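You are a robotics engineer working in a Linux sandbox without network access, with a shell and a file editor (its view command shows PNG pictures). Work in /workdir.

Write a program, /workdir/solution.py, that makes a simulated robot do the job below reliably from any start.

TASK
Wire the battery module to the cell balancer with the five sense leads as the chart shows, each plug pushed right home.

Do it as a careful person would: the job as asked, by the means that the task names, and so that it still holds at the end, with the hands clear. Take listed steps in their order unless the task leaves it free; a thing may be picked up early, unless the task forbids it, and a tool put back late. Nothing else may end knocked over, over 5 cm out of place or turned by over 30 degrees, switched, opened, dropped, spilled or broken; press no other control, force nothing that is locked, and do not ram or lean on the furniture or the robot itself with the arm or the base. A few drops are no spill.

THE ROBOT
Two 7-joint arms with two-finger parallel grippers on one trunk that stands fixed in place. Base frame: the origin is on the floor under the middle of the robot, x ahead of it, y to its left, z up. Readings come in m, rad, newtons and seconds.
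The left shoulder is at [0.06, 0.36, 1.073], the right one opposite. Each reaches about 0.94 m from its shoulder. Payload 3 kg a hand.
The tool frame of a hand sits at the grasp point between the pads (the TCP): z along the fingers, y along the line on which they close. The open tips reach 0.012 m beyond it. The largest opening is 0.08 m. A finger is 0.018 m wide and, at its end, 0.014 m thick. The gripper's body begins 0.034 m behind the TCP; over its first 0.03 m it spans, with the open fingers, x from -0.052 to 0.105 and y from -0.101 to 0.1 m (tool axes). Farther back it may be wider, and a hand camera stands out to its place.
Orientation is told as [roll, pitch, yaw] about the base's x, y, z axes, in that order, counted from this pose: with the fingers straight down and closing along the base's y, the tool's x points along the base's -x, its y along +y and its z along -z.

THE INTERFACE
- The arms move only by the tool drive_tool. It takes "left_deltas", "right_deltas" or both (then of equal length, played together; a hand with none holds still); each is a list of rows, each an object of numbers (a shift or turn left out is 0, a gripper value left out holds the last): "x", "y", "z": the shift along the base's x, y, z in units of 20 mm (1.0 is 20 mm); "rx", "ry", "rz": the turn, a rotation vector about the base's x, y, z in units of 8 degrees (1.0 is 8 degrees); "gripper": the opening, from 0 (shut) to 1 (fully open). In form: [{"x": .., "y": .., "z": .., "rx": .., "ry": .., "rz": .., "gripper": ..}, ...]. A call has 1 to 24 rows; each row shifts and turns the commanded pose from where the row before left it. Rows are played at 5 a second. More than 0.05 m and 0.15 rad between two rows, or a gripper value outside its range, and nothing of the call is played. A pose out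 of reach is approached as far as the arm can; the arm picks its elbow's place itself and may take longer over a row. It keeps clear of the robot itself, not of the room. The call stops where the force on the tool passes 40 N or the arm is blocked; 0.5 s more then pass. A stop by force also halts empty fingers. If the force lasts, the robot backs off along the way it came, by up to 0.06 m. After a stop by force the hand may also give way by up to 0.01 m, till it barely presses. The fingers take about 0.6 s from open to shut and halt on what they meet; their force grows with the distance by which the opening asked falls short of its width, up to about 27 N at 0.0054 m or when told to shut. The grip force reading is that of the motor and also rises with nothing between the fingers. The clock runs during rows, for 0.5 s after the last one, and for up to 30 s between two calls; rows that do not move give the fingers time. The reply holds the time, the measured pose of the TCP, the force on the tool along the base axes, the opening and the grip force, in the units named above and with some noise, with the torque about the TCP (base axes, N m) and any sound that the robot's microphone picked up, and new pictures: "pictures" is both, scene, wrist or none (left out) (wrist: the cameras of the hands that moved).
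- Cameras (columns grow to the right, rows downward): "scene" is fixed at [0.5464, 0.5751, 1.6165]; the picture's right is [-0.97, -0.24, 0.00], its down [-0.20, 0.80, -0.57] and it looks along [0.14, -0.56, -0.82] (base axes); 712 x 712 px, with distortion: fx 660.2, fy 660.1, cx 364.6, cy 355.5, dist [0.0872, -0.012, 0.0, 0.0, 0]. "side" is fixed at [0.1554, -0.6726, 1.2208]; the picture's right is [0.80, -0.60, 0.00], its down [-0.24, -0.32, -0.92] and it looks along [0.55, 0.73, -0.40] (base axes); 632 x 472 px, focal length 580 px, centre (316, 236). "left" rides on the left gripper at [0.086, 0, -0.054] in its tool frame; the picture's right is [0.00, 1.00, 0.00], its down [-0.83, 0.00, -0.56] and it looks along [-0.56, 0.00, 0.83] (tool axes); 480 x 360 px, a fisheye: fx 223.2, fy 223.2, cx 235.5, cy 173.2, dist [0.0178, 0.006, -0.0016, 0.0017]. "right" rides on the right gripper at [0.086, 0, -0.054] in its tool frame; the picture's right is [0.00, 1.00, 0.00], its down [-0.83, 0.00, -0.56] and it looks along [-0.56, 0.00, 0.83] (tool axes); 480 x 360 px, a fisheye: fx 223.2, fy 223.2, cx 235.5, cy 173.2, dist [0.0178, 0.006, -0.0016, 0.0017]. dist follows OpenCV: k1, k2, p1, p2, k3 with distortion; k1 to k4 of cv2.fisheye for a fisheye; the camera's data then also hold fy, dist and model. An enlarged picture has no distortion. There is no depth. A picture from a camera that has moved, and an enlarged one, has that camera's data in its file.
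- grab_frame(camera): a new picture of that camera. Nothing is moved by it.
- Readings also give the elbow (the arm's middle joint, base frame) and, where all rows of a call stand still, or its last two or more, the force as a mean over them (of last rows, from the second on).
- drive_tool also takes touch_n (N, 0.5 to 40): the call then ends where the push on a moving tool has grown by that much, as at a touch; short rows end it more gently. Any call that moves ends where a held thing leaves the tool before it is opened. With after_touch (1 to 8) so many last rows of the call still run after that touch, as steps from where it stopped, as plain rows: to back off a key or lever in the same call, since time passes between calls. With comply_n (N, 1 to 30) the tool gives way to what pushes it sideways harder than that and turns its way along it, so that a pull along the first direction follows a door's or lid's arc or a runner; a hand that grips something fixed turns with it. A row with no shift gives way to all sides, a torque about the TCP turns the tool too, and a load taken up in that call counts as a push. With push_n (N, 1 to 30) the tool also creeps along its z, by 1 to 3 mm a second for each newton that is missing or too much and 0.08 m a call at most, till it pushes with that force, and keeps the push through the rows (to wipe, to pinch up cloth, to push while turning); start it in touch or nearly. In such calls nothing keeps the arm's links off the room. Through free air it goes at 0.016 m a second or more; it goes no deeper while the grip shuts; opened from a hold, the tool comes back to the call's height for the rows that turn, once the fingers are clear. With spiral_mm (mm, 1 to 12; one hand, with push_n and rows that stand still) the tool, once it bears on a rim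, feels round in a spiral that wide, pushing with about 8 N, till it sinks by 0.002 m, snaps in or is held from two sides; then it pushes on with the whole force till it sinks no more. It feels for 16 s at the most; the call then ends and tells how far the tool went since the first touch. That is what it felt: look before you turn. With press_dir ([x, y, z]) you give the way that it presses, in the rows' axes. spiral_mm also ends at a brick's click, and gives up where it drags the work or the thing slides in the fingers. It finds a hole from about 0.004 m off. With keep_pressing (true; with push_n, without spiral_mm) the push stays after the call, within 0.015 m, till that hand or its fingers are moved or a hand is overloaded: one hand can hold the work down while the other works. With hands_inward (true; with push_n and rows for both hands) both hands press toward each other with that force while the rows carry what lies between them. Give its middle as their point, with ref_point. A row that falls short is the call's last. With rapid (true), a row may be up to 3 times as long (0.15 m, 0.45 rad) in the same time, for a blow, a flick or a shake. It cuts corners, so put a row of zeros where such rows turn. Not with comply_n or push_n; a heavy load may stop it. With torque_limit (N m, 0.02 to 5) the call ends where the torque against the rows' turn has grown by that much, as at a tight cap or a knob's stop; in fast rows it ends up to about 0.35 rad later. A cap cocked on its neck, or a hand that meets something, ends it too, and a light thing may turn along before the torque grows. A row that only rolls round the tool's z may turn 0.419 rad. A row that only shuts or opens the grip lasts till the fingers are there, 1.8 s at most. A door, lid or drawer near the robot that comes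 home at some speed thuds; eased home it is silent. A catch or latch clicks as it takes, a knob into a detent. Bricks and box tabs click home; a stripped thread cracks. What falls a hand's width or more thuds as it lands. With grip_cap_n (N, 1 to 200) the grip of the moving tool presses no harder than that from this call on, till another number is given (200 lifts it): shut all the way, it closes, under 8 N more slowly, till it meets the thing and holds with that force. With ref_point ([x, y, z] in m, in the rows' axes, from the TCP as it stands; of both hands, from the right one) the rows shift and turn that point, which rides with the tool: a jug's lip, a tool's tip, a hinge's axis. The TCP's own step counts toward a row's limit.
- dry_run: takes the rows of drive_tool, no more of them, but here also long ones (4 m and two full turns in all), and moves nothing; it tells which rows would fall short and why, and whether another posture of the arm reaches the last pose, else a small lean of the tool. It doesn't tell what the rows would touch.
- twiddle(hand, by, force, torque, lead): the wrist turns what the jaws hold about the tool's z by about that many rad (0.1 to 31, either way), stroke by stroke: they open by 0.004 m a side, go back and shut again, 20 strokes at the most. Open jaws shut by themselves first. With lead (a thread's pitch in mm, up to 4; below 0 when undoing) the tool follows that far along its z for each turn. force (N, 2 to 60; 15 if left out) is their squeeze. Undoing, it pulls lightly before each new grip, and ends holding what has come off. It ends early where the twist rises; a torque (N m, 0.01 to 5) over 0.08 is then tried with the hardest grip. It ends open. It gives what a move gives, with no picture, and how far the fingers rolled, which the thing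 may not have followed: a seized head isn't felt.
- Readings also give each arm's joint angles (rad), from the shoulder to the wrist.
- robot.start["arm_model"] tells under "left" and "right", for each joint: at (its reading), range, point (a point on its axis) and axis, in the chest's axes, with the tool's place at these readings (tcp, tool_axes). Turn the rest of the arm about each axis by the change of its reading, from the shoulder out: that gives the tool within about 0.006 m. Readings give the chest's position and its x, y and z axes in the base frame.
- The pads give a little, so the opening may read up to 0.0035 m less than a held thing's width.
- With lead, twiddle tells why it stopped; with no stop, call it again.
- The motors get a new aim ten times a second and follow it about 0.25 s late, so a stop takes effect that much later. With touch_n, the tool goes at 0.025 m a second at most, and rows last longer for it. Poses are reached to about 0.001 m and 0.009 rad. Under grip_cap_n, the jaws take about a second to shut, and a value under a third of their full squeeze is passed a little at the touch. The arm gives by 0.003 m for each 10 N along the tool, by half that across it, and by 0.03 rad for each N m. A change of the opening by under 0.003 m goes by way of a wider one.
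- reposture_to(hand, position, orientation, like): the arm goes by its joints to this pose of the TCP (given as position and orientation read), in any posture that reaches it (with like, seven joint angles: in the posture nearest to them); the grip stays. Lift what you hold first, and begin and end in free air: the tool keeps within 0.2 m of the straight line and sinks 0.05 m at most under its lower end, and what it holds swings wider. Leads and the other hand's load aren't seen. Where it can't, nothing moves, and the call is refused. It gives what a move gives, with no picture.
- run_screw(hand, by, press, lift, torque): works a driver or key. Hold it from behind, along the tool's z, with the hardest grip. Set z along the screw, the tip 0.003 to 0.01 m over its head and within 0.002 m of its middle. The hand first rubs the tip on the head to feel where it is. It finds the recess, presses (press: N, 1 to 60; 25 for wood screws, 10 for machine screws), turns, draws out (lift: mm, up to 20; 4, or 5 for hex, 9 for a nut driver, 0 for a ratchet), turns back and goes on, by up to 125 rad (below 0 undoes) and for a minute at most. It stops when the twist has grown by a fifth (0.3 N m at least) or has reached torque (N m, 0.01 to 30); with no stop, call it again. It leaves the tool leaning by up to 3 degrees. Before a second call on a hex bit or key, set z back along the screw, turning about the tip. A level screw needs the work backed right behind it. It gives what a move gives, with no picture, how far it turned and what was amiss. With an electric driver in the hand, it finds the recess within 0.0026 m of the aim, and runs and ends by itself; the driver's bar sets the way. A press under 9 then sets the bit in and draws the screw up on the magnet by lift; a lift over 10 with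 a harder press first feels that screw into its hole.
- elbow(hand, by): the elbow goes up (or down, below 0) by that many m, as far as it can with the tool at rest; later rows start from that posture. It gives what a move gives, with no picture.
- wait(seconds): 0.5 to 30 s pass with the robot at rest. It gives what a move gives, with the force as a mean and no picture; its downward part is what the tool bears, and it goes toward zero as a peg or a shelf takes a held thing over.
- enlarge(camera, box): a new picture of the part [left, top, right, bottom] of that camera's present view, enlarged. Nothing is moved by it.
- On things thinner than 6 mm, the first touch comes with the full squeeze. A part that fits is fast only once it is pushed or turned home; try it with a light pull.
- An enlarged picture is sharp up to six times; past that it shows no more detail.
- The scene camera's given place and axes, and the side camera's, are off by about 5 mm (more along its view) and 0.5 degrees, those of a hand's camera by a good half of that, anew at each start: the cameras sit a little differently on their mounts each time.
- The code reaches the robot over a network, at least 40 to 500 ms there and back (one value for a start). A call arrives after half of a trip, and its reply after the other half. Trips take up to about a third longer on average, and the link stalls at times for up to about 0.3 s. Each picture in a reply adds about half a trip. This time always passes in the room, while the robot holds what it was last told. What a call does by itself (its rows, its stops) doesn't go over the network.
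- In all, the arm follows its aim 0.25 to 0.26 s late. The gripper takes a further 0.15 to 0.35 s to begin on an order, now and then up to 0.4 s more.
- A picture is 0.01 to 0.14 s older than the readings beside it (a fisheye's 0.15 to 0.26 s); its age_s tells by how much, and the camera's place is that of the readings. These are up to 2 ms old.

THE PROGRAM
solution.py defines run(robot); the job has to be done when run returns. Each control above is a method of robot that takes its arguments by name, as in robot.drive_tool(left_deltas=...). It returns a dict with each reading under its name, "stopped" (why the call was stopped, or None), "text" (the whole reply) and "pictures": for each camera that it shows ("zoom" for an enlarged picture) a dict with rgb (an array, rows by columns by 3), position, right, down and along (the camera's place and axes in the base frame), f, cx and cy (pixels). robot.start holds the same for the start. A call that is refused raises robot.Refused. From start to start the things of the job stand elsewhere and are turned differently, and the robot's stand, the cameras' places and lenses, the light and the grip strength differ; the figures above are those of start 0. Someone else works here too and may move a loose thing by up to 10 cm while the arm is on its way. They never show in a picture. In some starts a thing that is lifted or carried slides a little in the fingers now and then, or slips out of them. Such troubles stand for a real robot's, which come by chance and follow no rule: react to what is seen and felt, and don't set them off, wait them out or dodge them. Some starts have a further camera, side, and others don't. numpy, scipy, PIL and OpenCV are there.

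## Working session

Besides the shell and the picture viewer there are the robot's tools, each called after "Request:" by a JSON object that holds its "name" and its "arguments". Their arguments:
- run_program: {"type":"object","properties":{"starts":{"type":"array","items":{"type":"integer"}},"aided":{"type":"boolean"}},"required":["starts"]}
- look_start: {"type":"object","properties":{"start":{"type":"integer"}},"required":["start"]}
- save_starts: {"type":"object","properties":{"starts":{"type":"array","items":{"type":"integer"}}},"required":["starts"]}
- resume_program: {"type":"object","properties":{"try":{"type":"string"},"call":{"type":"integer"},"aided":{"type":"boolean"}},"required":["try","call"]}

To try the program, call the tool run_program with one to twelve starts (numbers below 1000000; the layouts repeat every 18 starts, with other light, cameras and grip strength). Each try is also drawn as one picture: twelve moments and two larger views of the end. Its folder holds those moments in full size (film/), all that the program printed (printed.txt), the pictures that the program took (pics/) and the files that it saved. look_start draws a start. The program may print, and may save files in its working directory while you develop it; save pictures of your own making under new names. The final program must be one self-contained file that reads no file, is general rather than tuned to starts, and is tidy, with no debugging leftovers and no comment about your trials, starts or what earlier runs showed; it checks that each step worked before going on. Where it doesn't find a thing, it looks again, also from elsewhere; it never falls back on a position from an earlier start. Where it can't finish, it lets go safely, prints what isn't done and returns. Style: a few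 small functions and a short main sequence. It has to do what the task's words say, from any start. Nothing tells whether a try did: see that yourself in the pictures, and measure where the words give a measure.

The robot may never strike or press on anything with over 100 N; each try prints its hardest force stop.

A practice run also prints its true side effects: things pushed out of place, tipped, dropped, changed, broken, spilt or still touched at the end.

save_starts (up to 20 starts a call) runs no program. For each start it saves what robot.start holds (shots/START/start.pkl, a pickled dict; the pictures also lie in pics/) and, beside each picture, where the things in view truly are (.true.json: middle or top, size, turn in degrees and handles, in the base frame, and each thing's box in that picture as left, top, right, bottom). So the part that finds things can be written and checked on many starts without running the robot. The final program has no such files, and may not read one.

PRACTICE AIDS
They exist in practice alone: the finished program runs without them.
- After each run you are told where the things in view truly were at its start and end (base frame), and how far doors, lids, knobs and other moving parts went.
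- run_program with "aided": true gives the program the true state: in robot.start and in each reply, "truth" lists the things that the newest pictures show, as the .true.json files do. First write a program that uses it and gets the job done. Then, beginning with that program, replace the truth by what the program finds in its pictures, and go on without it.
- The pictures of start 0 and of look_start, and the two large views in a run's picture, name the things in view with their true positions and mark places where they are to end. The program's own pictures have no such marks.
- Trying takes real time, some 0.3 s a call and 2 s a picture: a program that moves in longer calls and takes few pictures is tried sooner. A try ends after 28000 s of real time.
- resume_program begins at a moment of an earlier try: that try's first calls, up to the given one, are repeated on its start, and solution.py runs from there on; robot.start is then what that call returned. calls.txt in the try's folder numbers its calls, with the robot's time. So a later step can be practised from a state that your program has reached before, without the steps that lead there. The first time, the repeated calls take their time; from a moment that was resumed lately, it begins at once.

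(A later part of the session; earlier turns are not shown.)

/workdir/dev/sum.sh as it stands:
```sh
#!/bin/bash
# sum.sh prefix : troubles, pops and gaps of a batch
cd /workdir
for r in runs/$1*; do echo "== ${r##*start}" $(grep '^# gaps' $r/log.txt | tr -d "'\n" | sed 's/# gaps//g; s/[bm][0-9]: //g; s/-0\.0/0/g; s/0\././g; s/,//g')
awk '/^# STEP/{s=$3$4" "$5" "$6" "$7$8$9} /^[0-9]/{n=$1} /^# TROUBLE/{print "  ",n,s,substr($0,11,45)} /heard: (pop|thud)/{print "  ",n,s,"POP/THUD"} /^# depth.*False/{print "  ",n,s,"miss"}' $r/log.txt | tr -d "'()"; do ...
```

Request:
{"name": "run_program", "arguments": {"starts": [346,347,348,349,350,351,352,353,354,355,356,357]}}

```text
start 346: the program ran to its end; ended at 935 s after 435 calls; force stops 0; side effects: none; picture: runs/026_start346/film.png
truly, at the start (base frame, m): black sense lead middle [0.76, 0.265, 0.742]; black plug middle [0.772, 0.537, 0.747], turned 177.0 degrees; black plug middle [0.747, -0.006, 0.747], turned 177.0 degrees; white sense lead middle [0.628, 0.211, 0.742]; white plug middle [0.622, 0.483, 0.747], turned -179.0 degrees; white plug middle [0.635, -0.061, 0.747], turned -179.0 degrees; yellow sense lead middle [0.723, 0.188, 0.742]; yellow plug middle [0.726, 0.458, 0.747], turned -179.0 degrees; yellow plug middle [0.722, -0.082, 0.747], turned 176.0 degrees; blue sense lead middle [0.704, 0.001, 0.744]; blue plug middle [0.746, 0.266, 0.747], turned -178.0 degrees; blue plug middle [0.655, -0.265, 0.747], turned 171.0 degrees; red sense lead middle [0.696, 0.032, 0.742]; red plug middle [0.699, 0.3, 0.747], turned -178.0 degrees; red plug middle [0.701, -0.236, 0.747], turned 179.0 degrees; wiring chart middle [1.049, -0.143, 0.902], turned -74.0 degrees
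truly, at the end (base frame, m): black sense lead middle [0.65, 0.234, 0.757]; black plug middle [0.76, 0.355, 0.79], turned 90.0 degrees; black plug middle [0.76, 0.055, 0.79], turned -83.0 degrees; white sense lead middle [0.642, 0.173, 0.758]; white plug middle [0.76, 0.315, 0.79], turned 90.0 degrees; white plug middle [0.76, 0.015, 0.79], turned -90.0 degrees; yellow sense lead middle [0.649, 0.097, 0.759]; yellow plug middle [0.76, 0.275, 0.79], turned -87.0 degrees; yellow plug middle [0.76, -0.025, 0.79], turned -81.0 degrees; blue sense lead middle [0.646, 0.063, 0.764]; blue plug middle [0.76, 0.235, 0.79], turned -87.0 degrees; blue plug middle [0.76, -0.065, 0.79], turned -92.0 degrees; red sense lead middle [0.642, 0.037, 0.756]; red plug middle [0.76, 0.195, 0.79], turned 90.0 degrees; red plug middle [0.76, -0.105, 0.79], turned -90.0 degrees
All five leads are plugged in.
{'shift': 5, 'haul': 3, 'plug_in': 11}

start 347: the program ran to its end; ended at 792 s after 341 calls; force stops 1, the hardest at 40 N; side effects: none; picture: runs/026_start347/film.png
truly, at the start (base frame, m): black sense lead middle [0.748, 0.225, 0.742]; black plug middle [0.753, 0.496, 0.747], turned 179.0 degrees; black plug middle [0.744, -0.047, 0.747], turned 179.0 degrees; white sense lead middle [0.652, 0.192, 0.742]; white plug middle [0.663, 0.464, 0.747], turned 177.0 degrees; white plug middle [0.657, -0.079, 0.747], turned -176.0 degrees; yellow sense lead middle [0.732, 0.143, 0.743]; yellow plug middle [0.74, 0.414, 0.747], turned 179.0 degrees; yellow plug middle [0.725, -0.129, 0.747], turned -174.0 degrees; blue sense lead middle [0.63, -0.004, 0.742]; blue plug middle [0.612, 0.267, 0.747], turned -176.0 degrees; blue plug middle [0.649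, -0.275, 0.747], turned -176.0 degrees; red sense lead middle [0.729, -0.049, 0.742]; red plug middle [0.68, 0.218, 0.747], turned -169.0 degrees; red plug middle [0.78, -0.315, 0.747], turned -169.0 degrees
truly, at the end (base frame, m): black sense lead middle [0.657, 0.186, 0.76]; black plug middle [0.76, 0.304, 0.79], turned 91.0 degrees; black plug middle [0.76, 0.005, 0.79], turned -90.0 degrees; white sense lead middle [0.642, 0.124, 0.759]; white plug middle [0.76, 0.265, 0.79], turned 90.0 degrees; white plug middle [0.76, -0.035, 0.79], turned -70.0 degrees; yellow sense lead middle [0.681, 0.082, 0.768]; yellow plug middle [0.76, 0.225, 0.79], turned 90.0 degrees; yellow plug middle [0.76, -0.075, 0.79], turned -79.0 degrees; blue sense lead middle [0.641, 0.02, 0.758]; blue plug middle [0.76, 0.184, 0.79], turned 91.0 degrees; blue plug middle [0.76, -0.115, 0.79], turned -90.0 degrees; red sense lead middle [0.68, -0.017, 0.771]; red plug middle [0.76, 0.145, 0.79], turned 90.0 degrees; red plug middle [0.76, -0.155, 0.79], turned -54.0 degrees
All five leads are plugged in.
{'shift': 4, 'haul': 1, 'plug_in': 12, 'trouble': 2, 'press': 2}

start 348: the program ran to its end; ended at 1112 s after 486 calls; force stops 3, the hardest at 50 N; side effects: none; picture: runs/026_start348/film.png
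truly, at the start (base frame, m): black sense lead middle [0.731, 0.115, 0.742]; black plug middle [0.74, 0.387, 0.747], turned 178.0 degrees; black plug middle [0.722, -0.157, 0.747], turned 178.0 degrees; white sense lead middle [0.622, 0.258, 0.742]; white plug middle [0.644, 0.529, 0.747], turned 175.0 degrees; white plug middle [0.599, -0.013, 0.747], turned 175.0 degrees; yellow sense lead middle [0.711, 0.231, 0.742]; yellow plug middle [0.709, 0.503, 0.747], turned -180.0 degrees; yellow plug middle [0.713, -0.04, 0.747], turned -180.0 degrees; blue sense lead middle [0.57, 0.068, 0.742]; blue plug middle [0.569, 0.34, 0.747], turned -180.0 degrees; blue plug middle [0.571, -0.204, 0.747], turned -180.0 degrees; red sense lead middle [0.662, 0.017, 0.742]; red plug middle [0.695, 0.287, 0.747], turned 173.0 degrees; red plug middle [0.63, -0.253, 0.747], turned 173.0 degrees
truly, at the end (base frame, m): black sense lead middle [0.673, 0.222, 0.774]; black plug middle [0.76, 0.405, 0.79], turned 90.0 degrees; black plug middle [0.76, 0.105, 0.79], turned -90.0 degrees; white sense lead middle [0.679, 0.266, 0.798]; white plug middle [0.76, 0.365, 0.79], turned 90.0 degrees; white plug middle [0.76, 0.065, 0.79], turned -90.0 degrees; yellow sense lead middle [0.64, 0.183, 0.758]; yellow plug middle [0.76, 0.325, 0.79], turned 90.0 degrees; yellow plug middle [0.76, 0.025, 0.79], turned -90.0 degrees; blue sense lead middle [0.693, 0.17, 0.786]; blue plug middle [0.759, 0.285, 0.79], turned 90.0 degrees; blue plug middle [0.76, -0.015, 0.79], turned -90.0 degrees; red sense lead middle [0.667, 0.123, 0.762]; red plug middle [0.76, 0.245, 0.79], turned 90.0 degrees; red plug middle [0.76, -0.055, 0.79], turned -90.0 degrees
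All five leads are plugged in.
{'shift': 5, 'haul': 1, 'plug_in': 15, 'trouble': 4, 'press': 3}

start 349: the program ran to its end; ended at 655 s after 309 calls; force stops 0; side effects: none; picture: runs/026_start349/film.png
truly, at the start (base frame, m): black sense lead middle [0.658, 0.273, 0.742]; black plug middle [0.656, 0.545, 0.747], turned -180.0 degrees; black plug middle [0.66, 0.001, 0.747], turned -180.0 degrees; white sense lead middle [0.581, 0.275, 0.742]; white plug middle [0.577, 0.547, 0.747], turned -179.0 degrees; white plug middle [0.585, 0.003, 0.747], turned -175.0 degrees; yellow sense lead middle [0.742, 0.27, 0.743]; yellow plug middle [0.777, 0.537, 0.747], turned 160.0 degrees; yellow plug middle [0.714, 0.0, 0.747], turned 173.0 degrees; blue sense lead middle [0.605, 0.153, 0.742]; blue plug middle [0.619, 0.425, 0.747], turned 177.0 degrees; blue plug middle [0.587, -0.118, 0.747], turned 175.0 degrees; red sense lead middle [0.713, 0.152, 0.742]; red plug middle [0.697, 0.424, 0.747], turned -177.0 degrees; red plug middle [0.729, -0.119, 0.747], turned -177.0 degrees
truly, at the end (base frame, m): black sense lead middle [0.663, 0.288, 0.756]; black plug middle [0.76, 0.455, 0.79], turned 90.0 degrees; black plug middle [0.76, 0.155, 0.79], turned -89.0 degrees; white sense lead middle [0.637, 0.266, 0.761]; white plug middle [0.76, 0.415, 0.79], turned 90.0 degrees; white plug middle [0.76, 0.115, 0.79], turned -90.0 degrees; yellow sense lead middle [0.646, 0.206, 0.757]; yellow plug middle [0.76, 0.375, 0.79], turned 90.0 degrees; yellow plug middle [0.76, 0.075, 0.79], turned -90.0 degrees; blue sense lead middle [0.637, 0.187, 0.76]; blue plug middle [0.76, 0.335, 0.79], turned 90.0 degrees; blue plug middle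 [0.76, 0.035, 0.79], turned -90.0 degrees; red sense lead middle [0.641, 0.137, 0.759]; red plug middle [0.76, 0.295, 0.79], turned 90.0 degrees; red plug middle [0.76, -0.005, 0.79], turned -90.0 degrees
All five leads are plugged in.
{'shift': 3, 'haul': 1, 'plug_in': 10, 'press': 1}

start 350: the program ran to its end; ended at 643 s after 305 calls; force stops 0; side effects: none; picture: runs/026_start350/film.png
truly, at the start (base frame, m): black sense lead middle [0.71, 0.349, 0.743]; black plug middle [0.754, 0.617, 0.747], turned 170.0 degrees; black plug middle [0.663, 0.082, 0.747], turned 171.0 degrees; white sense lead middle [0.613, 0.298, 0.742]; white plug middle [0.642, 0.568, 0.747], turned 174.0 degrees; white plug middle [0.585, 0.029, 0.747], turned 174.0 degrees; yellow sense lead middle [0.751, 0.267, 0.742]; yellow plug middle [0.777, 0.538, 0.747], turned 172.0 degrees; yellow plug middle [0.727, -0.004, 0.747], turned 175.0 degrees; blue sense lead middle [0.623, 0.23, 0.743]; blue plug middle [0.601, 0.5, 0.747], turned -177.0 degrees; blue plug middle [0.642, -0.04, 0.747], turned -176.0 degrees; red sense lead middle [0.691, 0.217, 0.742]; red plug middle [0.697, 0.485, 0.747], turned 178.0 degrees; red plug middle [0.688, -0.051, 0.747], turned 179.0 degrees
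truly, at the end (base frame, m): black sense lead middle [0.64, 0.312, 0.757]; black plug middle [0.76, 0.455, 0.79], turned 90.0 degrees; black plug middle [0.76, 0.155, 0.79], turned -90.0 degrees; white sense lead middle [0.649, 0.287, 0.759]; white plug middle [0.76, 0.415, 0.79], turned 90.0 degrees; white plug middle [0.76, 0.115, 0.79], turned -90.0 degrees; yellow sense lead middle [0.654, 0.188, 0.762]; yellow plug middle [0.76, 0.375, 0.79], turned 42.0 degrees; yellow plug middle [0.759, 0.075, 0.79], turned -90.0 degrees; blue sense lead middle [0.671, 0.228, 0.761]; blue plug middle [0.76, 0.335, 0.79], turned 90.0 degrees; blue plug middle [0.76, 0.035, 0.79], turned -90.0 degrees; red sense lead middle [0.647, 0.171, 0.76]; red plug middle [0.76, 0.295, 0.79], turned 90.0 degrees; red plug middle [0.76, -0.005, 0.79], turned -101.0 degrees
All five leads are plugged in.
{'shift': 4, 'haul': 1, 'plug_in': 10, 'trouble': 1}

start 351: the program ran to its end; ended at 3423 s after 1428 calls; force stops 0; side effects: none; picture: runs/026_start351/film.png
truly, at the start (base frame, m): black sense lead middle [0.64, 0.174, 0.742]; black plug middle [0.642, 0.444, 0.747], turned 179.0 degrees; black plug middle [0.634, -0.096, 0.747], turned -175.0 degrees; white sense lead middle [0.603, 0.213, 0.742]; white plug middle [0.607, 0.485, 0.747], turned 179.0 degrees; white plug middle [0.599, -0.059, 0.747], turned 179.0 degrees; yellow sense lead middle [0.716, 0.207, 0.743]; yellow plug middle [0.708, 0.479, 0.747], turned -178.0 degrees; yellow plug middle [0.722, -0.065, 0.747], turned -179.0 degrees; blue sense lead middle [0.639, 0.028, 0.743]; blue plug middle [0.623, 0.293, 0.747], turned 166.0 degrees; blue plug middle [0.66, -0.242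, 0.747], turned -176.0 degrees; red sense lead middle [0.712, 0.05, 0.742]; red plug middle [0.677, 0.32, 0.747], turned -173.0 degrees; red plug middle [0.747, -0.219, 0.747], turned -173.0 degrees
truly, at the end (base frame, m): black sense lead middle [0.569, 0.386, 0.674]; black plug middle [0.76, 0.355, 0.79], turned -90.0 degrees; black plug middle [0.519, 0.4, 0.437], turned -160.0 degrees; white sense lead middle [0.651, 0.19, 0.758]; white plug middle [0.76, 0.315, 0.79], turned 90.0 degrees; white plug middle [0.76, 0.015, 0.79], turned -90.0 degrees; yellow sense lead middle [0.657, 0.156, 0.76]; yellow plug middle [0.76, 0.275, 0.79], turned 90.0 degrees; yellow plug middle [0.76, -0.025, 0.79], turned -82.0 degrees; blue sense lead middle [0.642, 0.068, 0.758]; blue plug middle [0.76, 0.235, 0.79], turned 90.0 degrees; blue plug middle [0.76, -0.065, 0.79], turned -90.0 degrees; red sense lead middle [0.707, 0.073, 0.774]; red plug middle [0.76, 0.195, 0.79], turned 90.0 degrees; red plug middle [0.76, -0.105, 0.79], turned -85.0 degrees
Not plugged right home: IN 0
{'shift': 13, 'trouble': 9, 'plug_in': 29, 'press': 2, 'haul': 15}

start 352: the program ran to its end; ended at 628 s after 293 calls; force stops 0; side effects: none; picture: runs/026_start352/film.png
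truly, at the start (base frame, m): black sense lead middle [0.667, 0.211, 0.742]; black plug middle [0.661, 0.483, 0.747], turned -179.0 degrees; black plug middle [0.672, -0.061, 0.747], turned -179.0 degrees; white sense lead middle [0.598, 0.189, 0.742]; white plug middle [0.621, 0.46, 0.747], turned 175.0 degrees; white plug middle [0.574, -0.082, 0.747], turned 175.0 degrees; yellow sense lead middle [0.732, 0.183, 0.742]; yellow plug middle [0.741, 0.452, 0.747], turned -178.0 degrees; yellow plug middle [0.726, -0.087, 0.747], turned 178.0 degrees; blue sense lead middle [0.625, 0.105, 0.742]; blue plug middle [0.632, 0.377, 0.747], turned 178.0 degrees; blue plug middle [0.618, -0.167, 0.747], turned 178.0 degrees; red sense lead middle [0.704, -0.024, 0.743]; red plug middle [0.751, 0.234, 0.747], turned 153.0 degrees; red plug middle [0.691, -0.292, 0.747], turned 174.0 degrees
truly, at the end (base frame, m): black sense lead middle [0.659, 0.19, 0.755]; black plug middle [0.76, 0.355, 0.79], turned 90.0 degrees; black plug middle [0.76, 0.054, 0.79], turned -89.0 degrees; white sense lead middle [0.637, 0.163, 0.761]; white plug middle [0.76, 0.315, 0.79], turned 90.0 degrees; white plug middle [0.76, 0.015, 0.79], turned -90.0 degrees; yellow sense lead middle [0.643, 0.132, 0.758]; yellow plug middle [0.76, 0.275, 0.79], turned -139.0 degrees; yellow plug middle [0.76, -0.025, 0.79], turned -82.0 degrees; blue sense lead middle [0.642, 0.09, 0.758]; blue plug middle [0.76, 0.235, 0.79], turned 90.0 degrees; blue plug middle [0.76, -0.065, 0.79], turned -90.0 degrees; red sense lead middle [0.653, 0.018, 0.757]; red plug middle [0.76, 0.195, 0.79], turned 91.0 degrees; red plug middle [0.76, -0.105, 0.79], turned -90.0 degrees
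All five leads are plugged in.
{'shift': 3, 'haul': 1, 'plug_in': 11, 'trouble': 1}

start 353: the program ran to its end; ended at 559 s after 274 calls; force stops 0; side effects: none; picture: runs/026_start353/film.png
truly, at the start (base frame, m): black sense lead middle [0.659, 0.222, 0.742]; black plug middle [0.666, 0.494, 0.747], turned 179.0 degrees; black plug middle [0.649, -0.049, 0.747], turned 176.0 degrees; white sense lead middle [0.593, 0.163, 0.742]; white plug middle [0.619, 0.432, 0.747], turned 175.0 degrees; white plug middle [0.57, -0.107, 0.747], turned 176.0 degrees; yellow sense lead middle [0.747, 0.089, 0.742]; yellow plug middle [0.738, 0.361, 0.747], turned -178.0 degrees; yellow plug middle [0.757, -0.183, 0.747], turned -178.0 degrees; blue sense lead middle [0.588, 0.018, 0.743]; blue plug middle [0.568, 0.281, 0.747], turned 165.0 degrees; blue plug middle [0.612, -0.25, 0.747], turned -173.0 degrees; red sense lead middle [0.674, 0.121, 0.742]; red plug middle [0.694, 0.393, 0.747], turned 175.0 degrees; red plug middle [0.65, -0.149, 0.747], turned 167.0 degrees; wiring chart middle [1.011, -0.186, 0.902], turned -93.0 degrees
truly, at the end (base frame, m): black sense lead middle [0.642, 0.203, 0.756]; black plug middle [0.76, 0.355, 0.79], turned 90.0 degrees; black plug middle [0.76, 0.055, 0.79], turned -90.0 degrees; white sense lead middle [0.637, 0.164, 0.762]; white plug middle [0.76, 0.315, 0.79], turned 90.0 degrees; white plug middle [0.76, 0.015, 0.79], turned -90.0 degrees; yellow sense lead middle [0.643, 0.103, 0.76]; yellow plug middle [0.76, 0.275, 0.79], turned 147.0 degrees; yellow plug middle [0.76, -0.025, 0.79], turned -90.0 degrees; blue sense lead middle [0.638, 0.077, 0.763]; blue plug middle [0.76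, 0.235, 0.79], turned 63.0 degrees; blue plug middle [0.76, -0.065, 0.79], turned -90.0 degrees; red sense lead middle [0.658, 0.085, 0.759]; red plug middle [0.76, 0.195, 0.79], turned 89.0 degrees; red plug middle [0.76, -0.105, 0.79], turned -64.0 degrees
All five leads are plugged in.
{'shift': 2, 'haul': 1, 'plug_in': 11, 'trouble': 1}

start 354: the program ran to its end; ended at 631 s after 270 calls; force stops 0; side effects: none; picture: runs/026_start354/film.png
truly, at the start (base frame, m): black sense lead middle [0.642, 0.247, 0.742]; black plug middle [0.645, 0.518, 0.747], turned 179.0 degrees; black plug middle [0.638, -0.025, 0.747], turned 179.0 degrees; white sense lead middle [0.578, 0.148, 0.742]; white plug middle [0.583, 0.419, 0.747], turned 179.0 degrees; white plug middle [0.57, -0.123, 0.747], turned 180.0 degrees; yellow sense lead middle [0.714, 0.227, 0.742]; yellow plug middle [0.686, 0.498, 0.747], turned -174.0 degrees; yellow plug middle [0.741, -0.044, 0.747], turned -174.0 degrees; blue sense lead middle [0.58, 0.05, 0.743]; blue plug middle [0.563, 0.318, 0.747], turned 172.0 degrees; blue plug middle [0.582, -0.216, 0.747], turned 164.0 degrees; red sense lead middle [0.685, 0.127, 0.743]; red plug middle [0.607, 0.386, 0.747], turned -151.0 degrees; red plug middle [0.736, -0.14, 0.747], turned -170.0 degrees
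truly, at the end (base frame, m): black sense lead middle [0.647, 0.242, 0.757]; black plug middle [0.76, 0.405, 0.79], turned 90.0 degrees; black plug middle [0.76, 0.105, 0.79], turned -90.0 degrees; white sense lead middle [0.638, 0.22, 0.76]; white plug middle [0.76, 0.365, 0.79], turned 90.0 degrees; white plug middle [0.76, 0.065, 0.79], turned -90.0 degrees; yellow sense lead middle [0.643, 0.195, 0.761]; yellow plug middle [0.76, 0.325, 0.79], turned 90.0 degrees; yellow plug middle [0.76, 0.025, 0.79], turned -142.0 degrees; blue sense lead middle [0.639, 0.12, 0.762]; blue plug middle [0.76, 0.285, 0.79], turned 90.0 degrees; blue plug middle [0.76, -0.015, 0.79], turned -90.0 degrees; red sense lead middle [0.639, 0.098, 0.758]; red plug middle [0.76, 0.245, 0.79], turned 90.0 degrees; red plug middle [0.76, -0.055, 0.79], turned -91.0 degrees
All five leads are plugged in.
{'shift': 1, 'haul': 1, 'plug_in': 11, 'trouble': 1}

start 355: the program ran to its end; ended at 793 s after 365 calls; force stops 0; side effects: none; picture: runs/026_start355/film.png
truly, at the start (base frame, m): black sense lead middle [0.674, 0.227, 0.742]; black plug middle [0.689, 0.499, 0.747], turned 177.0 degrees; black plug middle [0.659, -0.044, 0.747], turned 177.0 degrees; white sense lead middle [0.605, 0.236, 0.742]; white plug middle [0.606, 0.508, 0.747], turned 180.0 degrees; white plug middle [0.603, -0.036, 0.747], turned 180.0 degrees; yellow sense lead middle [0.76, 0.226, 0.742]; yellow plug middle [0.771, 0.498, 0.747], turned 178.0 degrees; yellow plug middle [0.75, -0.046, 0.747], turned 177.0 degrees; blue sense lead middle [0.746, 0.01, 0.743]; blue plug middle [0.734, 0.281, 0.747], turned -169.0 degrees; blue plug middle [0.757, -0.261, 0.747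], turned -177.0 degrees; red sense lead middle [0.736, 0.145, 0.742]; red plug middle [0.754, 0.416, 0.747], turned 178.0 degrees; red plug middle [0.713, -0.125, 0.747], turned 176.0 degrees; wiring chart middle [1.006, -0.128, 0.902], turned -108.0 degrees
truly, at the end (base frame, m): black sense lead middle [0.666, 0.163, 0.757]; black plug middle [0.76, 0.355, 0.79], turned 90.0 degrees; black plug middle [0.76, 0.055, 0.79], turned -90.0 degrees; white sense lead middle [0.639, 0.173, 0.758]; white plug middle [0.76, 0.315, 0.79], turned 90.0 degrees; white plug middle [0.76, 0.015, 0.79], turned -90.0 degrees; yellow sense lead middle [0.645, 0.15, 0.761]; yellow plug middle [0.76, 0.275, 0.79], turned 90.0 degrees; yellow plug middle [0.76, -0.025, 0.79], turned -59.0 degrees; blue sense lead middle [0.648, 0.093, 0.764]; blue plug middle [0.76, 0.235, 0.79], turned 90.0 degrees; blue plug middle [0.76, -0.065, 0.79], turned -93.0 degrees; red sense lead middle [0.65, 0.073, 0.761]; red plug middle [0.76, 0.195, 0.79], turned 90.0 degrees; red plug middle [0.76, -0.105, 0.79], turned -90.0 degrees
All five leads are plugged in.
{'shift': 7, 'haul': 2, 'plug_in': 10}

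start 356: the program ran to its end; ended at 621 s after 275 calls; force stops 0; side effects: none; picture: runs/026_start356/film.png
truly, at the start (base frame, m): black sense lead middle [0.699, 0.123, 0.743]; black plug middle [0.762, 0.387, 0.747], turned 168.0 degrees; black plug middle [0.652, -0.144, 0.747], turned 173.0 degrees; white sense lead middle [0.574, 0.109, 0.742]; white plug middle [0.579, 0.381, 0.747], turned 179.0 degrees; white plug middle [0.568, -0.163, 0.747], turned 179.0 degrees; yellow sense lead middle [0.721, 0.13, 0.742]; yellow plug middle [0.701, 0.401, 0.747], turned -175.0 degrees; yellow plug middle [0.745, -0.141, 0.747], turned -175.0 degrees; blue sense lead middle [0.609, 0.039, 0.742]; blue plug middle [0.618, 0.311, 0.747], turned 178.0 degrees; blue plug middle [0.599, -0.233, 0.747], turned 178.0 degrees; red sense lead middle [0.692, 0.004, 0.743]; red plug middle [0.687, 0.274, 0.747], turned -178.0 degrees; red plug middle [0.702, -0.266, 0.747], turned -179.0 degrees
truly, at the end (base frame, m): black sense lead middle [0.655, 0.134, 0.759]; black plug middle [0.76, 0.305, 0.79], turned 90.0 degrees; black plug middle [0.76, 0.005, 0.79], turned -90.0 degrees; white sense lead middle [0.637, 0.116, 0.76]; white plug middle [0.76, 0.265, 0.79], turned 90.0 degrees; white plug middle [0.76, -0.035, 0.79], turned -90.0 degrees; yellow sense lead middle [0.646, 0.091, 0.76]; yellow plug middle [0.76, 0.225, 0.79], turned 90.0 degrees; yellow plug middle [0.76, -0.075, 0.79], turned -107.0 degrees; blue sense lead middle [0.649, 0.035, 0.759]; blue plug middle [0.76, 0.185, 0.79], turned 90.0 degrees; blue plug middle [0.76, -0.115, 0.79], turned -90.0 degrees; red sense lead middle [0.646, -0.008, 0.758]; red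 plug middle [0.76, 0.145, 0.79], turned 90.0 degrees; red plug middle [0.76, -0.155, 0.79], turned -90.0 degrees
All five leads are plugged in.
{'shift': 3, 'haul': 1, 'plug_in': 10}

start 357: the program ran to its end; ended at 695 s after 330 calls; force stops 0; side effects: none; picture: runs/026_start357/film.png
truly, at the start (base frame, m): black sense lead middle [0.76, 0.233, 0.742]; black plug middle [0.782, 0.504, 0.747], turned 174.0 degrees; black plug middle [0.741, -0.038, 0.747], turned 176.0 degrees; white sense lead middle [0.575, 0.092, 0.742]; white plug middle [0.564, 0.364, 0.747], turned -178.0 degrees; white plug middle [0.587, -0.179, 0.747], turned -178.0 degrees; yellow sense lead middle [0.723, 0.114, 0.742]; yellow plug middle [0.727, 0.386, 0.747], turned 179.0 degrees; yellow plug middle [0.719, -0.158, 0.747], turned 179.0 degrees; blue sense lead middle [0.639, 0.175, 0.742]; blue plug middle [0.605, 0.444, 0.747], turned -173.0 degrees; blue plug middle [0.672, -0.095, 0.747], turned -173.0 degrees; red sense lead middle [0.7, 0.04, 0.742]; red plug middle [0.699, 0.312, 0.747], turned -180.0 degrees; red plug middle [0.702, -0.232, 0.747], turned -180.0 degrees
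truly, at the end (base frame, m): black sense lead middle [0.659, 0.235, 0.761]; black plug middle [0.76, 0.355, 0.79], turned -94.0 degrees; black plug middle [0.76, 0.055, 0.79], turned -64.0 degrees; white sense lead middle [0.638, 0.159, 0.76]; white plug middle [0.76, 0.315, 0.79], turned 90.0 degrees; white plug middle [0.76, 0.015, 0.79], turned -90.0 degrees; yellow sense lead middle [0.656, 0.111, 0.759]; yellow plug middle [0.76, 0.275, 0.79], turned 90.0 degrees; yellow plug middle [0.76, -0.025, 0.79], turned -90.0 degrees; blue sense lead middle [0.656, 0.089, 0.761]; blue plug middle [0.76, 0.235, 0.79], turned 90.0 degrees; blue plug middle [0.76, -0.065, 0.79], turned -90.0 degrees; red sense lead middle [0.65, 0.068, 0.755]; red plug middle [0.76, 0.195, 0.79], turned 90.0 degrees; red plug middle [0.76, -0.105, 0.79], turned -90.0 degrees
All five leads are plugged in.
{'shift': 4, 'haul': 1, 'plug_in': 10}
```

```bash
cd /workdir; dev/sum.sh 026 | cut -c1-250 | grep -v 'haul.*POP'; awk '/^[0-9]/{n=$1} /^# (STEP|TROUB|ends|PRESS|haul)/{print n, substr($0,3,170)}' runs/026_start351/log.txt | sed 's/  */ /g' | head -100
```

```text
== 346 {.1 .0 .1 -.2} {.0 .5 -.1 .1} {.3 .2 .3 -.2 0} {.1 -.3 0 .1 .1}
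== 347 {.1 .1 .3 -.3 0} {.0 -.2 0 .8 1.1} {.1 .0 .3 -.3 0} {.3 -.1 .1 0 .2}
   149 module,0 plug_in left 0,18.0,-0.005 a lead lies over the plug
   201 balancer,1 plug_in right 15,18.0,-0.005 POP/THUD
   201 balancer,1 plug_in right 15,18.0,-0.005 the plug is not in the fingers as it should b
== 348 {.2 .6 -.1 -.1 .2} {-.1 .2 .0 13.2} {.1 .2 -.1 2.6 0} {.1 .2 0 13.4 -.1} {.2 .1 0 -.2 .0} {0 .1 .0 .1} {.0 .4 0 -.3 .0} {.0 .1 0 .4 -.1}
   312 module,0 plug_in left -28,18.0,-0.005 the left hand did not reach its place stoppe
   313 module,0 plug_in left -28,18.0,-0.005 POP/THUD
   347 module,4 plug_in left 15,18.0,-0.005 POP/THUD
   347 module,4 plug_in left 15,18.0,-0.005 the left hand did not reach its place stoppe
   427 module,3 plug_in left 0,18.0,-0.005 miss
   437 module,3 plug_in left 0,18.0,-0.005 miss
   441 module,3 plug_in left 0,18.0,-0.005 the plug did not go home
   454 module,3 plug_in left -15,18.0,-0.005 the plug is not in the fingers as it should b
== 349 {1.2 .2 -.1 -.1 .2} {.1 .2 .2 -.2 0} {-.1 .0 0 .1 .2} {.1 .4 .3 0 -.1}
== 350 {-.3 .5 .2 0 .4} {-.1 .1 .0 0 .1}
   159 module,2 shift left 15,-32,0.004 a lead lies over the plug
== 351 {2.0 0 .0 1.6 0} {0 .4 .0 -.1 .1} {1.8 .2 .1 -.2 0} {.5 .9 .3 -.1 -.1} {.1 .0 -.3 .0} {0 .4 .1 .0 -.1} {.2 .0 -.3 .0} {.5 .0 -.1 .0} {.2 .0 -.2 .0} {.6 0 .0 .0} {.2 .0 -.2 .0} {.1 .0 -.1 .1} {.3 .0 -.1 .0} {.5 .0 -.1 .0} {.2 .0 -.2 .1} {-.5 .2
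   38 balancer,2 shift right 118,26,0.004 there is no room for the hand at the plug
   276 balancer,0 plug_in right 28,18.0,-0.005 a lead lies over the plug
   300 balancer,0 plug_in right 28,18.0,-0.005 miss
   310 balancer,0 plug_in right 28,18.0,-0.005 miss
   315 balancer,0 plug_in right 28,18.0,-0.005 the plug did not go home
   329 balancer,0 plug_in right 0,18.0,-0.005 the plug is not in the fingers as it should b
   371 balancer,0 plug_in right 15,18.0,-0.005 miss
   381 balancer,0 plug_in right 15,18.0,-0.005 miss
   385 balancer,0 plug_in right 15,18.0,-0.005 the plug did not go home
   455 balancer,0 plug_in right -15,18.0,-0.005 POP/THUD
   465 balancer,0 plug_in right -15,18.0,-0.005 miss
   475 balancer,0 plug_in right -15,18.0,-0.005 miss
   479 balancer,0 plug_in right -15,18.0,-0.005 the plug did not go home
   580 balancer,0 plug_in right 28,18.0,-0.005 miss
   590 balancer,0 plug_in right 28,18.0,-0.005 miss
   595 balancer,0 plug_in right 28,18.0,-0.005 the plug did not go home
   680 balancer,0 plug_in right 28,18.0,-0.005 miss
   690 balancer,0 plug_in right 28,18.0,-0.005 miss
   694 balancer,0 plug_in right 28,18.0,-0.005 the plug did not go home
   789 balancer,0 plug_in right 15,18.0,-0.005 miss
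   799 balancer,0 plug_in right 15,18.0,-0.005 miss
   803 balancer,0 plug_in right 15,18.0,-0.005 the plug did not go home
== 352 {.1 .1 .2 0 -.1} {-.3 .4 .1 0 .0}
   189 module,4 plug_in left 0,18.0,-0.005 the plug is not in the fingers as it should b
== 353 {.2 .4 .4 0 -.1} {-.1 -.2 .2 .4 .6}
   110 module,2 plug_in left -15,18.0,-0.005 a lead lies over the plug
== 354 {0 .1 .0 -.2 .5} {-.2 .1 .1 0 .4}
   108 balancer,2 plug_in right 0,18.0,-0.005 the plug is not in the fingers as it should b
== 355 {.1 .4 .4 0 -.1} {-.1 0 .0 .2 .4}
== 356 {.1 .2 .1 -.1 0} {0 .3 .1 0 .2}
== 357 {0 .4 .1 -.2 .0} {-.2 0 .2 .0 .1}
18 ends m0(132,86,89)0 b0(139,-150,-83)0 m1(166,168,89)0 b1(174,-72,-90)0 m2(65,201,91)15 b2(50,-38,-89)ch m3(151,55,73)0 b3(112,-175,-86)0 m4(96,122,97)ch b4(25,-113,-81)0
18 STEP ('module', 4) shift left (15, -42, 0.004)
34 ends m0(132,86,87)0 b0(139,-151,-82)0 m1(166,168,89)0 b1(174,-72,-90)0 m2(65,201,91)15 b2(49,-38,-91)ch m3(150,55,74)0 b3(112,-175,-86)0 m4(125,145,95)0 b4(28,-81,-83)ch
34 STEP ('balancer', 2) shift right (118, 26, 0.004)
38 TROUBLE there is no room for the hand at the plug
43 ends m0(132,87,89)0 b0(139,-150,-83)0 m1(166,169,90)0 b1(174,-72,-90)0 m2(65,201,91)15 b2(49,-38,-92)ch m3(150,55,74)0 b3(112,-175,-86)0 m4(125,145,95)0 b4(28,-81,-82)ch
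43 STEP ('balancer', 4) shift right (0, 0, 0.004)
62 ends m0(132,87,88)0 b0(140,-145,101)0/0.02 m1(166,168,90)0 b1(173,-72,-90)0 m2(65,201,91)ch b2(64,-22,-60)ch m3(150,55,74)0 b3(112,-175,-86)0 m4(125,145,96)0 b4(163,-86,-
62 STEP ('module', 2) shift left (0, 0, 0.004)
79 ends m0(132,87,87)0 b0(139,-151,-87)0/0.06 m1(166,168,90)0 b1(174,-72,-91)0 m2(123,255,95)0 b2(80,23,-76)ch m3(151,55,77)0 b3(112,-175,-86)0 m4(125,145,95)0/0.18 b4(163,-
79 STEP ('balancer', 2) shift right (52, 18, -0.004)
95 ends m0(132,87,87)0 b0(139,-150,-86)0/0.08 m1(166,168,90)0 b1(174,-73,-87)0 m2(123,253,92)0 b2(147,28,-107)15 m3(151,55,75)0 b3(112,-175,-86)0 m4(122,147,89)0/0.06 b4(163
95 STEP ('module', 3) plug_in left (0, 18.0, -0.005)
113 ends m0(132,87,86)0 b0(139,-150,-85)0/0.08 m1(166,168,89)0 b1(174,-73,-87)0 m2(123,253,92)0 b2(145,27,-108)15 b3(112,-172,-86)0 m4(122,147,88)0/0.07 b4(163,-85,-94)0
113 STEP ('module', 2) plug_in left (0, 18.0, -0.005)
139 ends m0(132,86,87)0 b0(140,-152,-85)0/0.03 m1(166,168,89)0 b1(174,-73,-87)0 b2(158,26,-114)28 b3(113,-172,-87)0 m4(120,148,95)0/0.18 b4(163,-85,-94)0
139 STEP ('balancer', 2) plug_in right (28, 18.0, -0.005)
161 ends m0(132,86,87)0 b0(139,-151,-85)0 m1(166,168,89)0 b1(174,-73,-87)0 b3(112,-172,-86)0 m4(121,148,90)0 b4(163,-85,-93)0
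161 STEP ('module', 4) plug_in left (0, 18.0, -0.005)
181 ends m0(132,86,87)0 b0(139,-151,-86)0/0.08 m1(166,168,89)0 b1(174,-73,-87)0 b3(112,-172,-86)0 b4(173,-86,-97)0
181 STEP ('module', 1) plug_in left (0, 18.0, -0.005)
198 ends m0(132,86,88)0 b0(139,-151,-86)0/0.08 b1(173,-73,-92)0 b3(112,-172,-86)0 b4(173,-86,-97)0
198 STEP ('module', 0) plug_in left (0, 18.0, -0.005)
220 ends b0(139,-151,-86)0/0.07 b1(173,-73,-92)0 b3(112,-172,-86)0 b4(173,-86,-97)0
220 STEP ('balancer', 1) plug_in right (0, 18.0, -0.005)
237 ends b0(139,-151,-87)0/0.06 b3(112,-172,-86)0 b4(173,-86,-97)0
237 STEP ('balancer', 3) plug_in right (0, 18.0, -0.005)
254 ends b0(140,-150,-81)28/0.11 b4(173,-86,-97)0
254 STEP ('balancer', 4) plug_in right (0, 18.0, -0.005)
272 ends b0(140,-151,-81)28/0.08
272 STEP ('balancer', 0) plug_in right (28, 18.0, -0.005)
276 TROUBLE a lead lies over the plug
281 ends b0(140,-150,-83)28/0.08
281 STEP ('balancer', 0) plug_in right (28, 18.0, -0.005)
315 TROUBLE the plug did not go home
320 ends b0(190,-126,-43)0
320 STEP ('balancer', 0) plug_in right (0, 18.0, -0.005)
329 TROUBLE the plug is not in the fingers as it should be
335 ends b0(142,-6,23)15
335 STEP ('balancer', 0) shift right (15, 18.0, -0.005)
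352 ends b0(188,-119,-48)15
352 STEP ('balancer', 0) plug_in right (15, 18.0, -0.005)
385 TROUBLE the plug did not go home
390 ends b0(158,-83,-62)-15/0.06
390 STEP ('balancer', 0) shift right (-15, 18.0, -0.005)
406 ends b0(180,-117,-79)-15
406 STEP ('balancer', 0) plug_in right (-15, 18.0, -0.005)
439 PRESSED ('balancer', 0) True
445 PRESSED ('balancer', 3) True
479 TROUBLE the plug did not go home
490 ends b0(157,-68,-72)-15
490 STEP ('balancer', 0) shift right (-15, 18.0, -0.005)
506 ends b0(164,-141,-105)15
506 STEP ('balancer', 0) shift right (15, 18.0, -0.005)
522 ends b0(156,-86,-73)-15/0.05
522 STEP ('module', 0) haul left (0, 18.0, -0.005)
526 haul [array([ 0.4674, 0.1315, 1.2059, 70. , 0. ]), array([ 0.4674, 0.1965, 1.2059, 70. , 0. ])] [0.5864 0.0114 0.7466]
544 ends m0(125,187,85)0 b0(203,-25,-109)28
544 STEP ('module', 0) plug_in left (0, 18.0, -0.005)
562 ends b0(203,-25,-109)28
562 STEP ('balancer', 0) plug_in right (28, 18.0, -0.005)
595 TROUBLE the plug did not go home
600 ends b0(179,-109,-100)15
600 STEP ('balancer', 0) shift right (15, 18.0, -0.005)
621 ends b0(161,-87,-82)-15/0.29
621 STEP ('module', 0) haul left (0, 18.0, -0.005)
625 haul [array([ 0.4623, 0.1297, 1.2059, 70. , 0. ]), array([ 0.4623, 0.1947, 1.2059, 70. , 0. ])] [0.5813 0.0097 0.7466]
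643 ends m0(124,187,85)0 b0(214,-20,-113)28
643 STEP ('module', 0) plug_in left (0, 18.0, -0.005)
661 ends b0(213,-20,-113)28
661 STEP ('balancer', 0) plug_in right (28, 18.0, -0.005)
694 TROUBLE the plug did not go home
699 ends b0(176,-83,-67)-15
699 STEP ('balancer', 0) shift right (-15, 18.0, -0.005)
715 ends b0(153,-125,-95)15
715 STEP ('module', 0) haul left (0, 18.0, -0.005)
719 haul [array([ 0.4701, 0.0921, 1.2059, 70. , 0. ]), array([ 0.4701, 0.1571, 1.2059, 70. , 0. ])] [ 0.5891 -0.0279 0.7466]
736 ends m0(122,152,85)0 b0(207,-45,-72)-15
736 STEP ('module', 0) shift left (0, 18.0, -0.005)
752 ends m0(139,186,84)0 b0(206,-28,-86)15
752 STEP ('module', 0) plug_in left (0, 18.0, -0.005)
770 ends b0(206,-28,-85)15
770 STEP ('balancer', 0) plug_in right (15, 18.0, -0.005)
803 TROUBLE the plug did not go home
808 ends b0(168,-86,-70)-15
808 STEP ('balancer', 0) shift right (-15, 18.0, -0.005)
824 ends b0(179,-100,-83)-15
824 STEP ('module', 0) haul left (0, 18.0, -0.005)
828 haul [array([ 0.4437, 0.1175, 1.2059, 70. , 0. ]), array([ 0.4437, 0.1825, 1.2059, 70. , 0. ])] [ 0.5628 -0.0025 0.7466]
853 ends m0(137,174,73)0
853 STEP ('module', 0) haul left (0, 18.0, -0.005)
863 haul [array([ 0.4437, 0.1175, 1.2059, 70. , 0. ]), array([ 0.4437, 0.1825, 1.2059, 70. , 0. ])] [ 0.5628 -0.0025 0.7466]
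883 ends m0(159,168,82)0
883 STEP ('module', 0) haul left (0, 18.0, -0.005)
893 haul [array([ 0.4437, 0.1175, 1.2059, 70. , 0. ]), array([ 0.4437, 0.1825, 1.2059, 70. , 0. ])] [ 0.5628 -0.0025 0.7466]
913 ends m0(133,170,78)0
913 STEP ('module', 0) haul left (0, 18.0, -0.005)
922 haul [array([ 0.4437, 0.1175, 1.2059, 70. , 0. ]), array([ 0.4437, 0.1825, 1.2059, 70. , 0. ])] [ 0.5628 -0.0025 0.7466]
942 ends m0(150,174,87)0
942 STEP ('module', 0) plug_in left (0, 18.0, -0.005)
```

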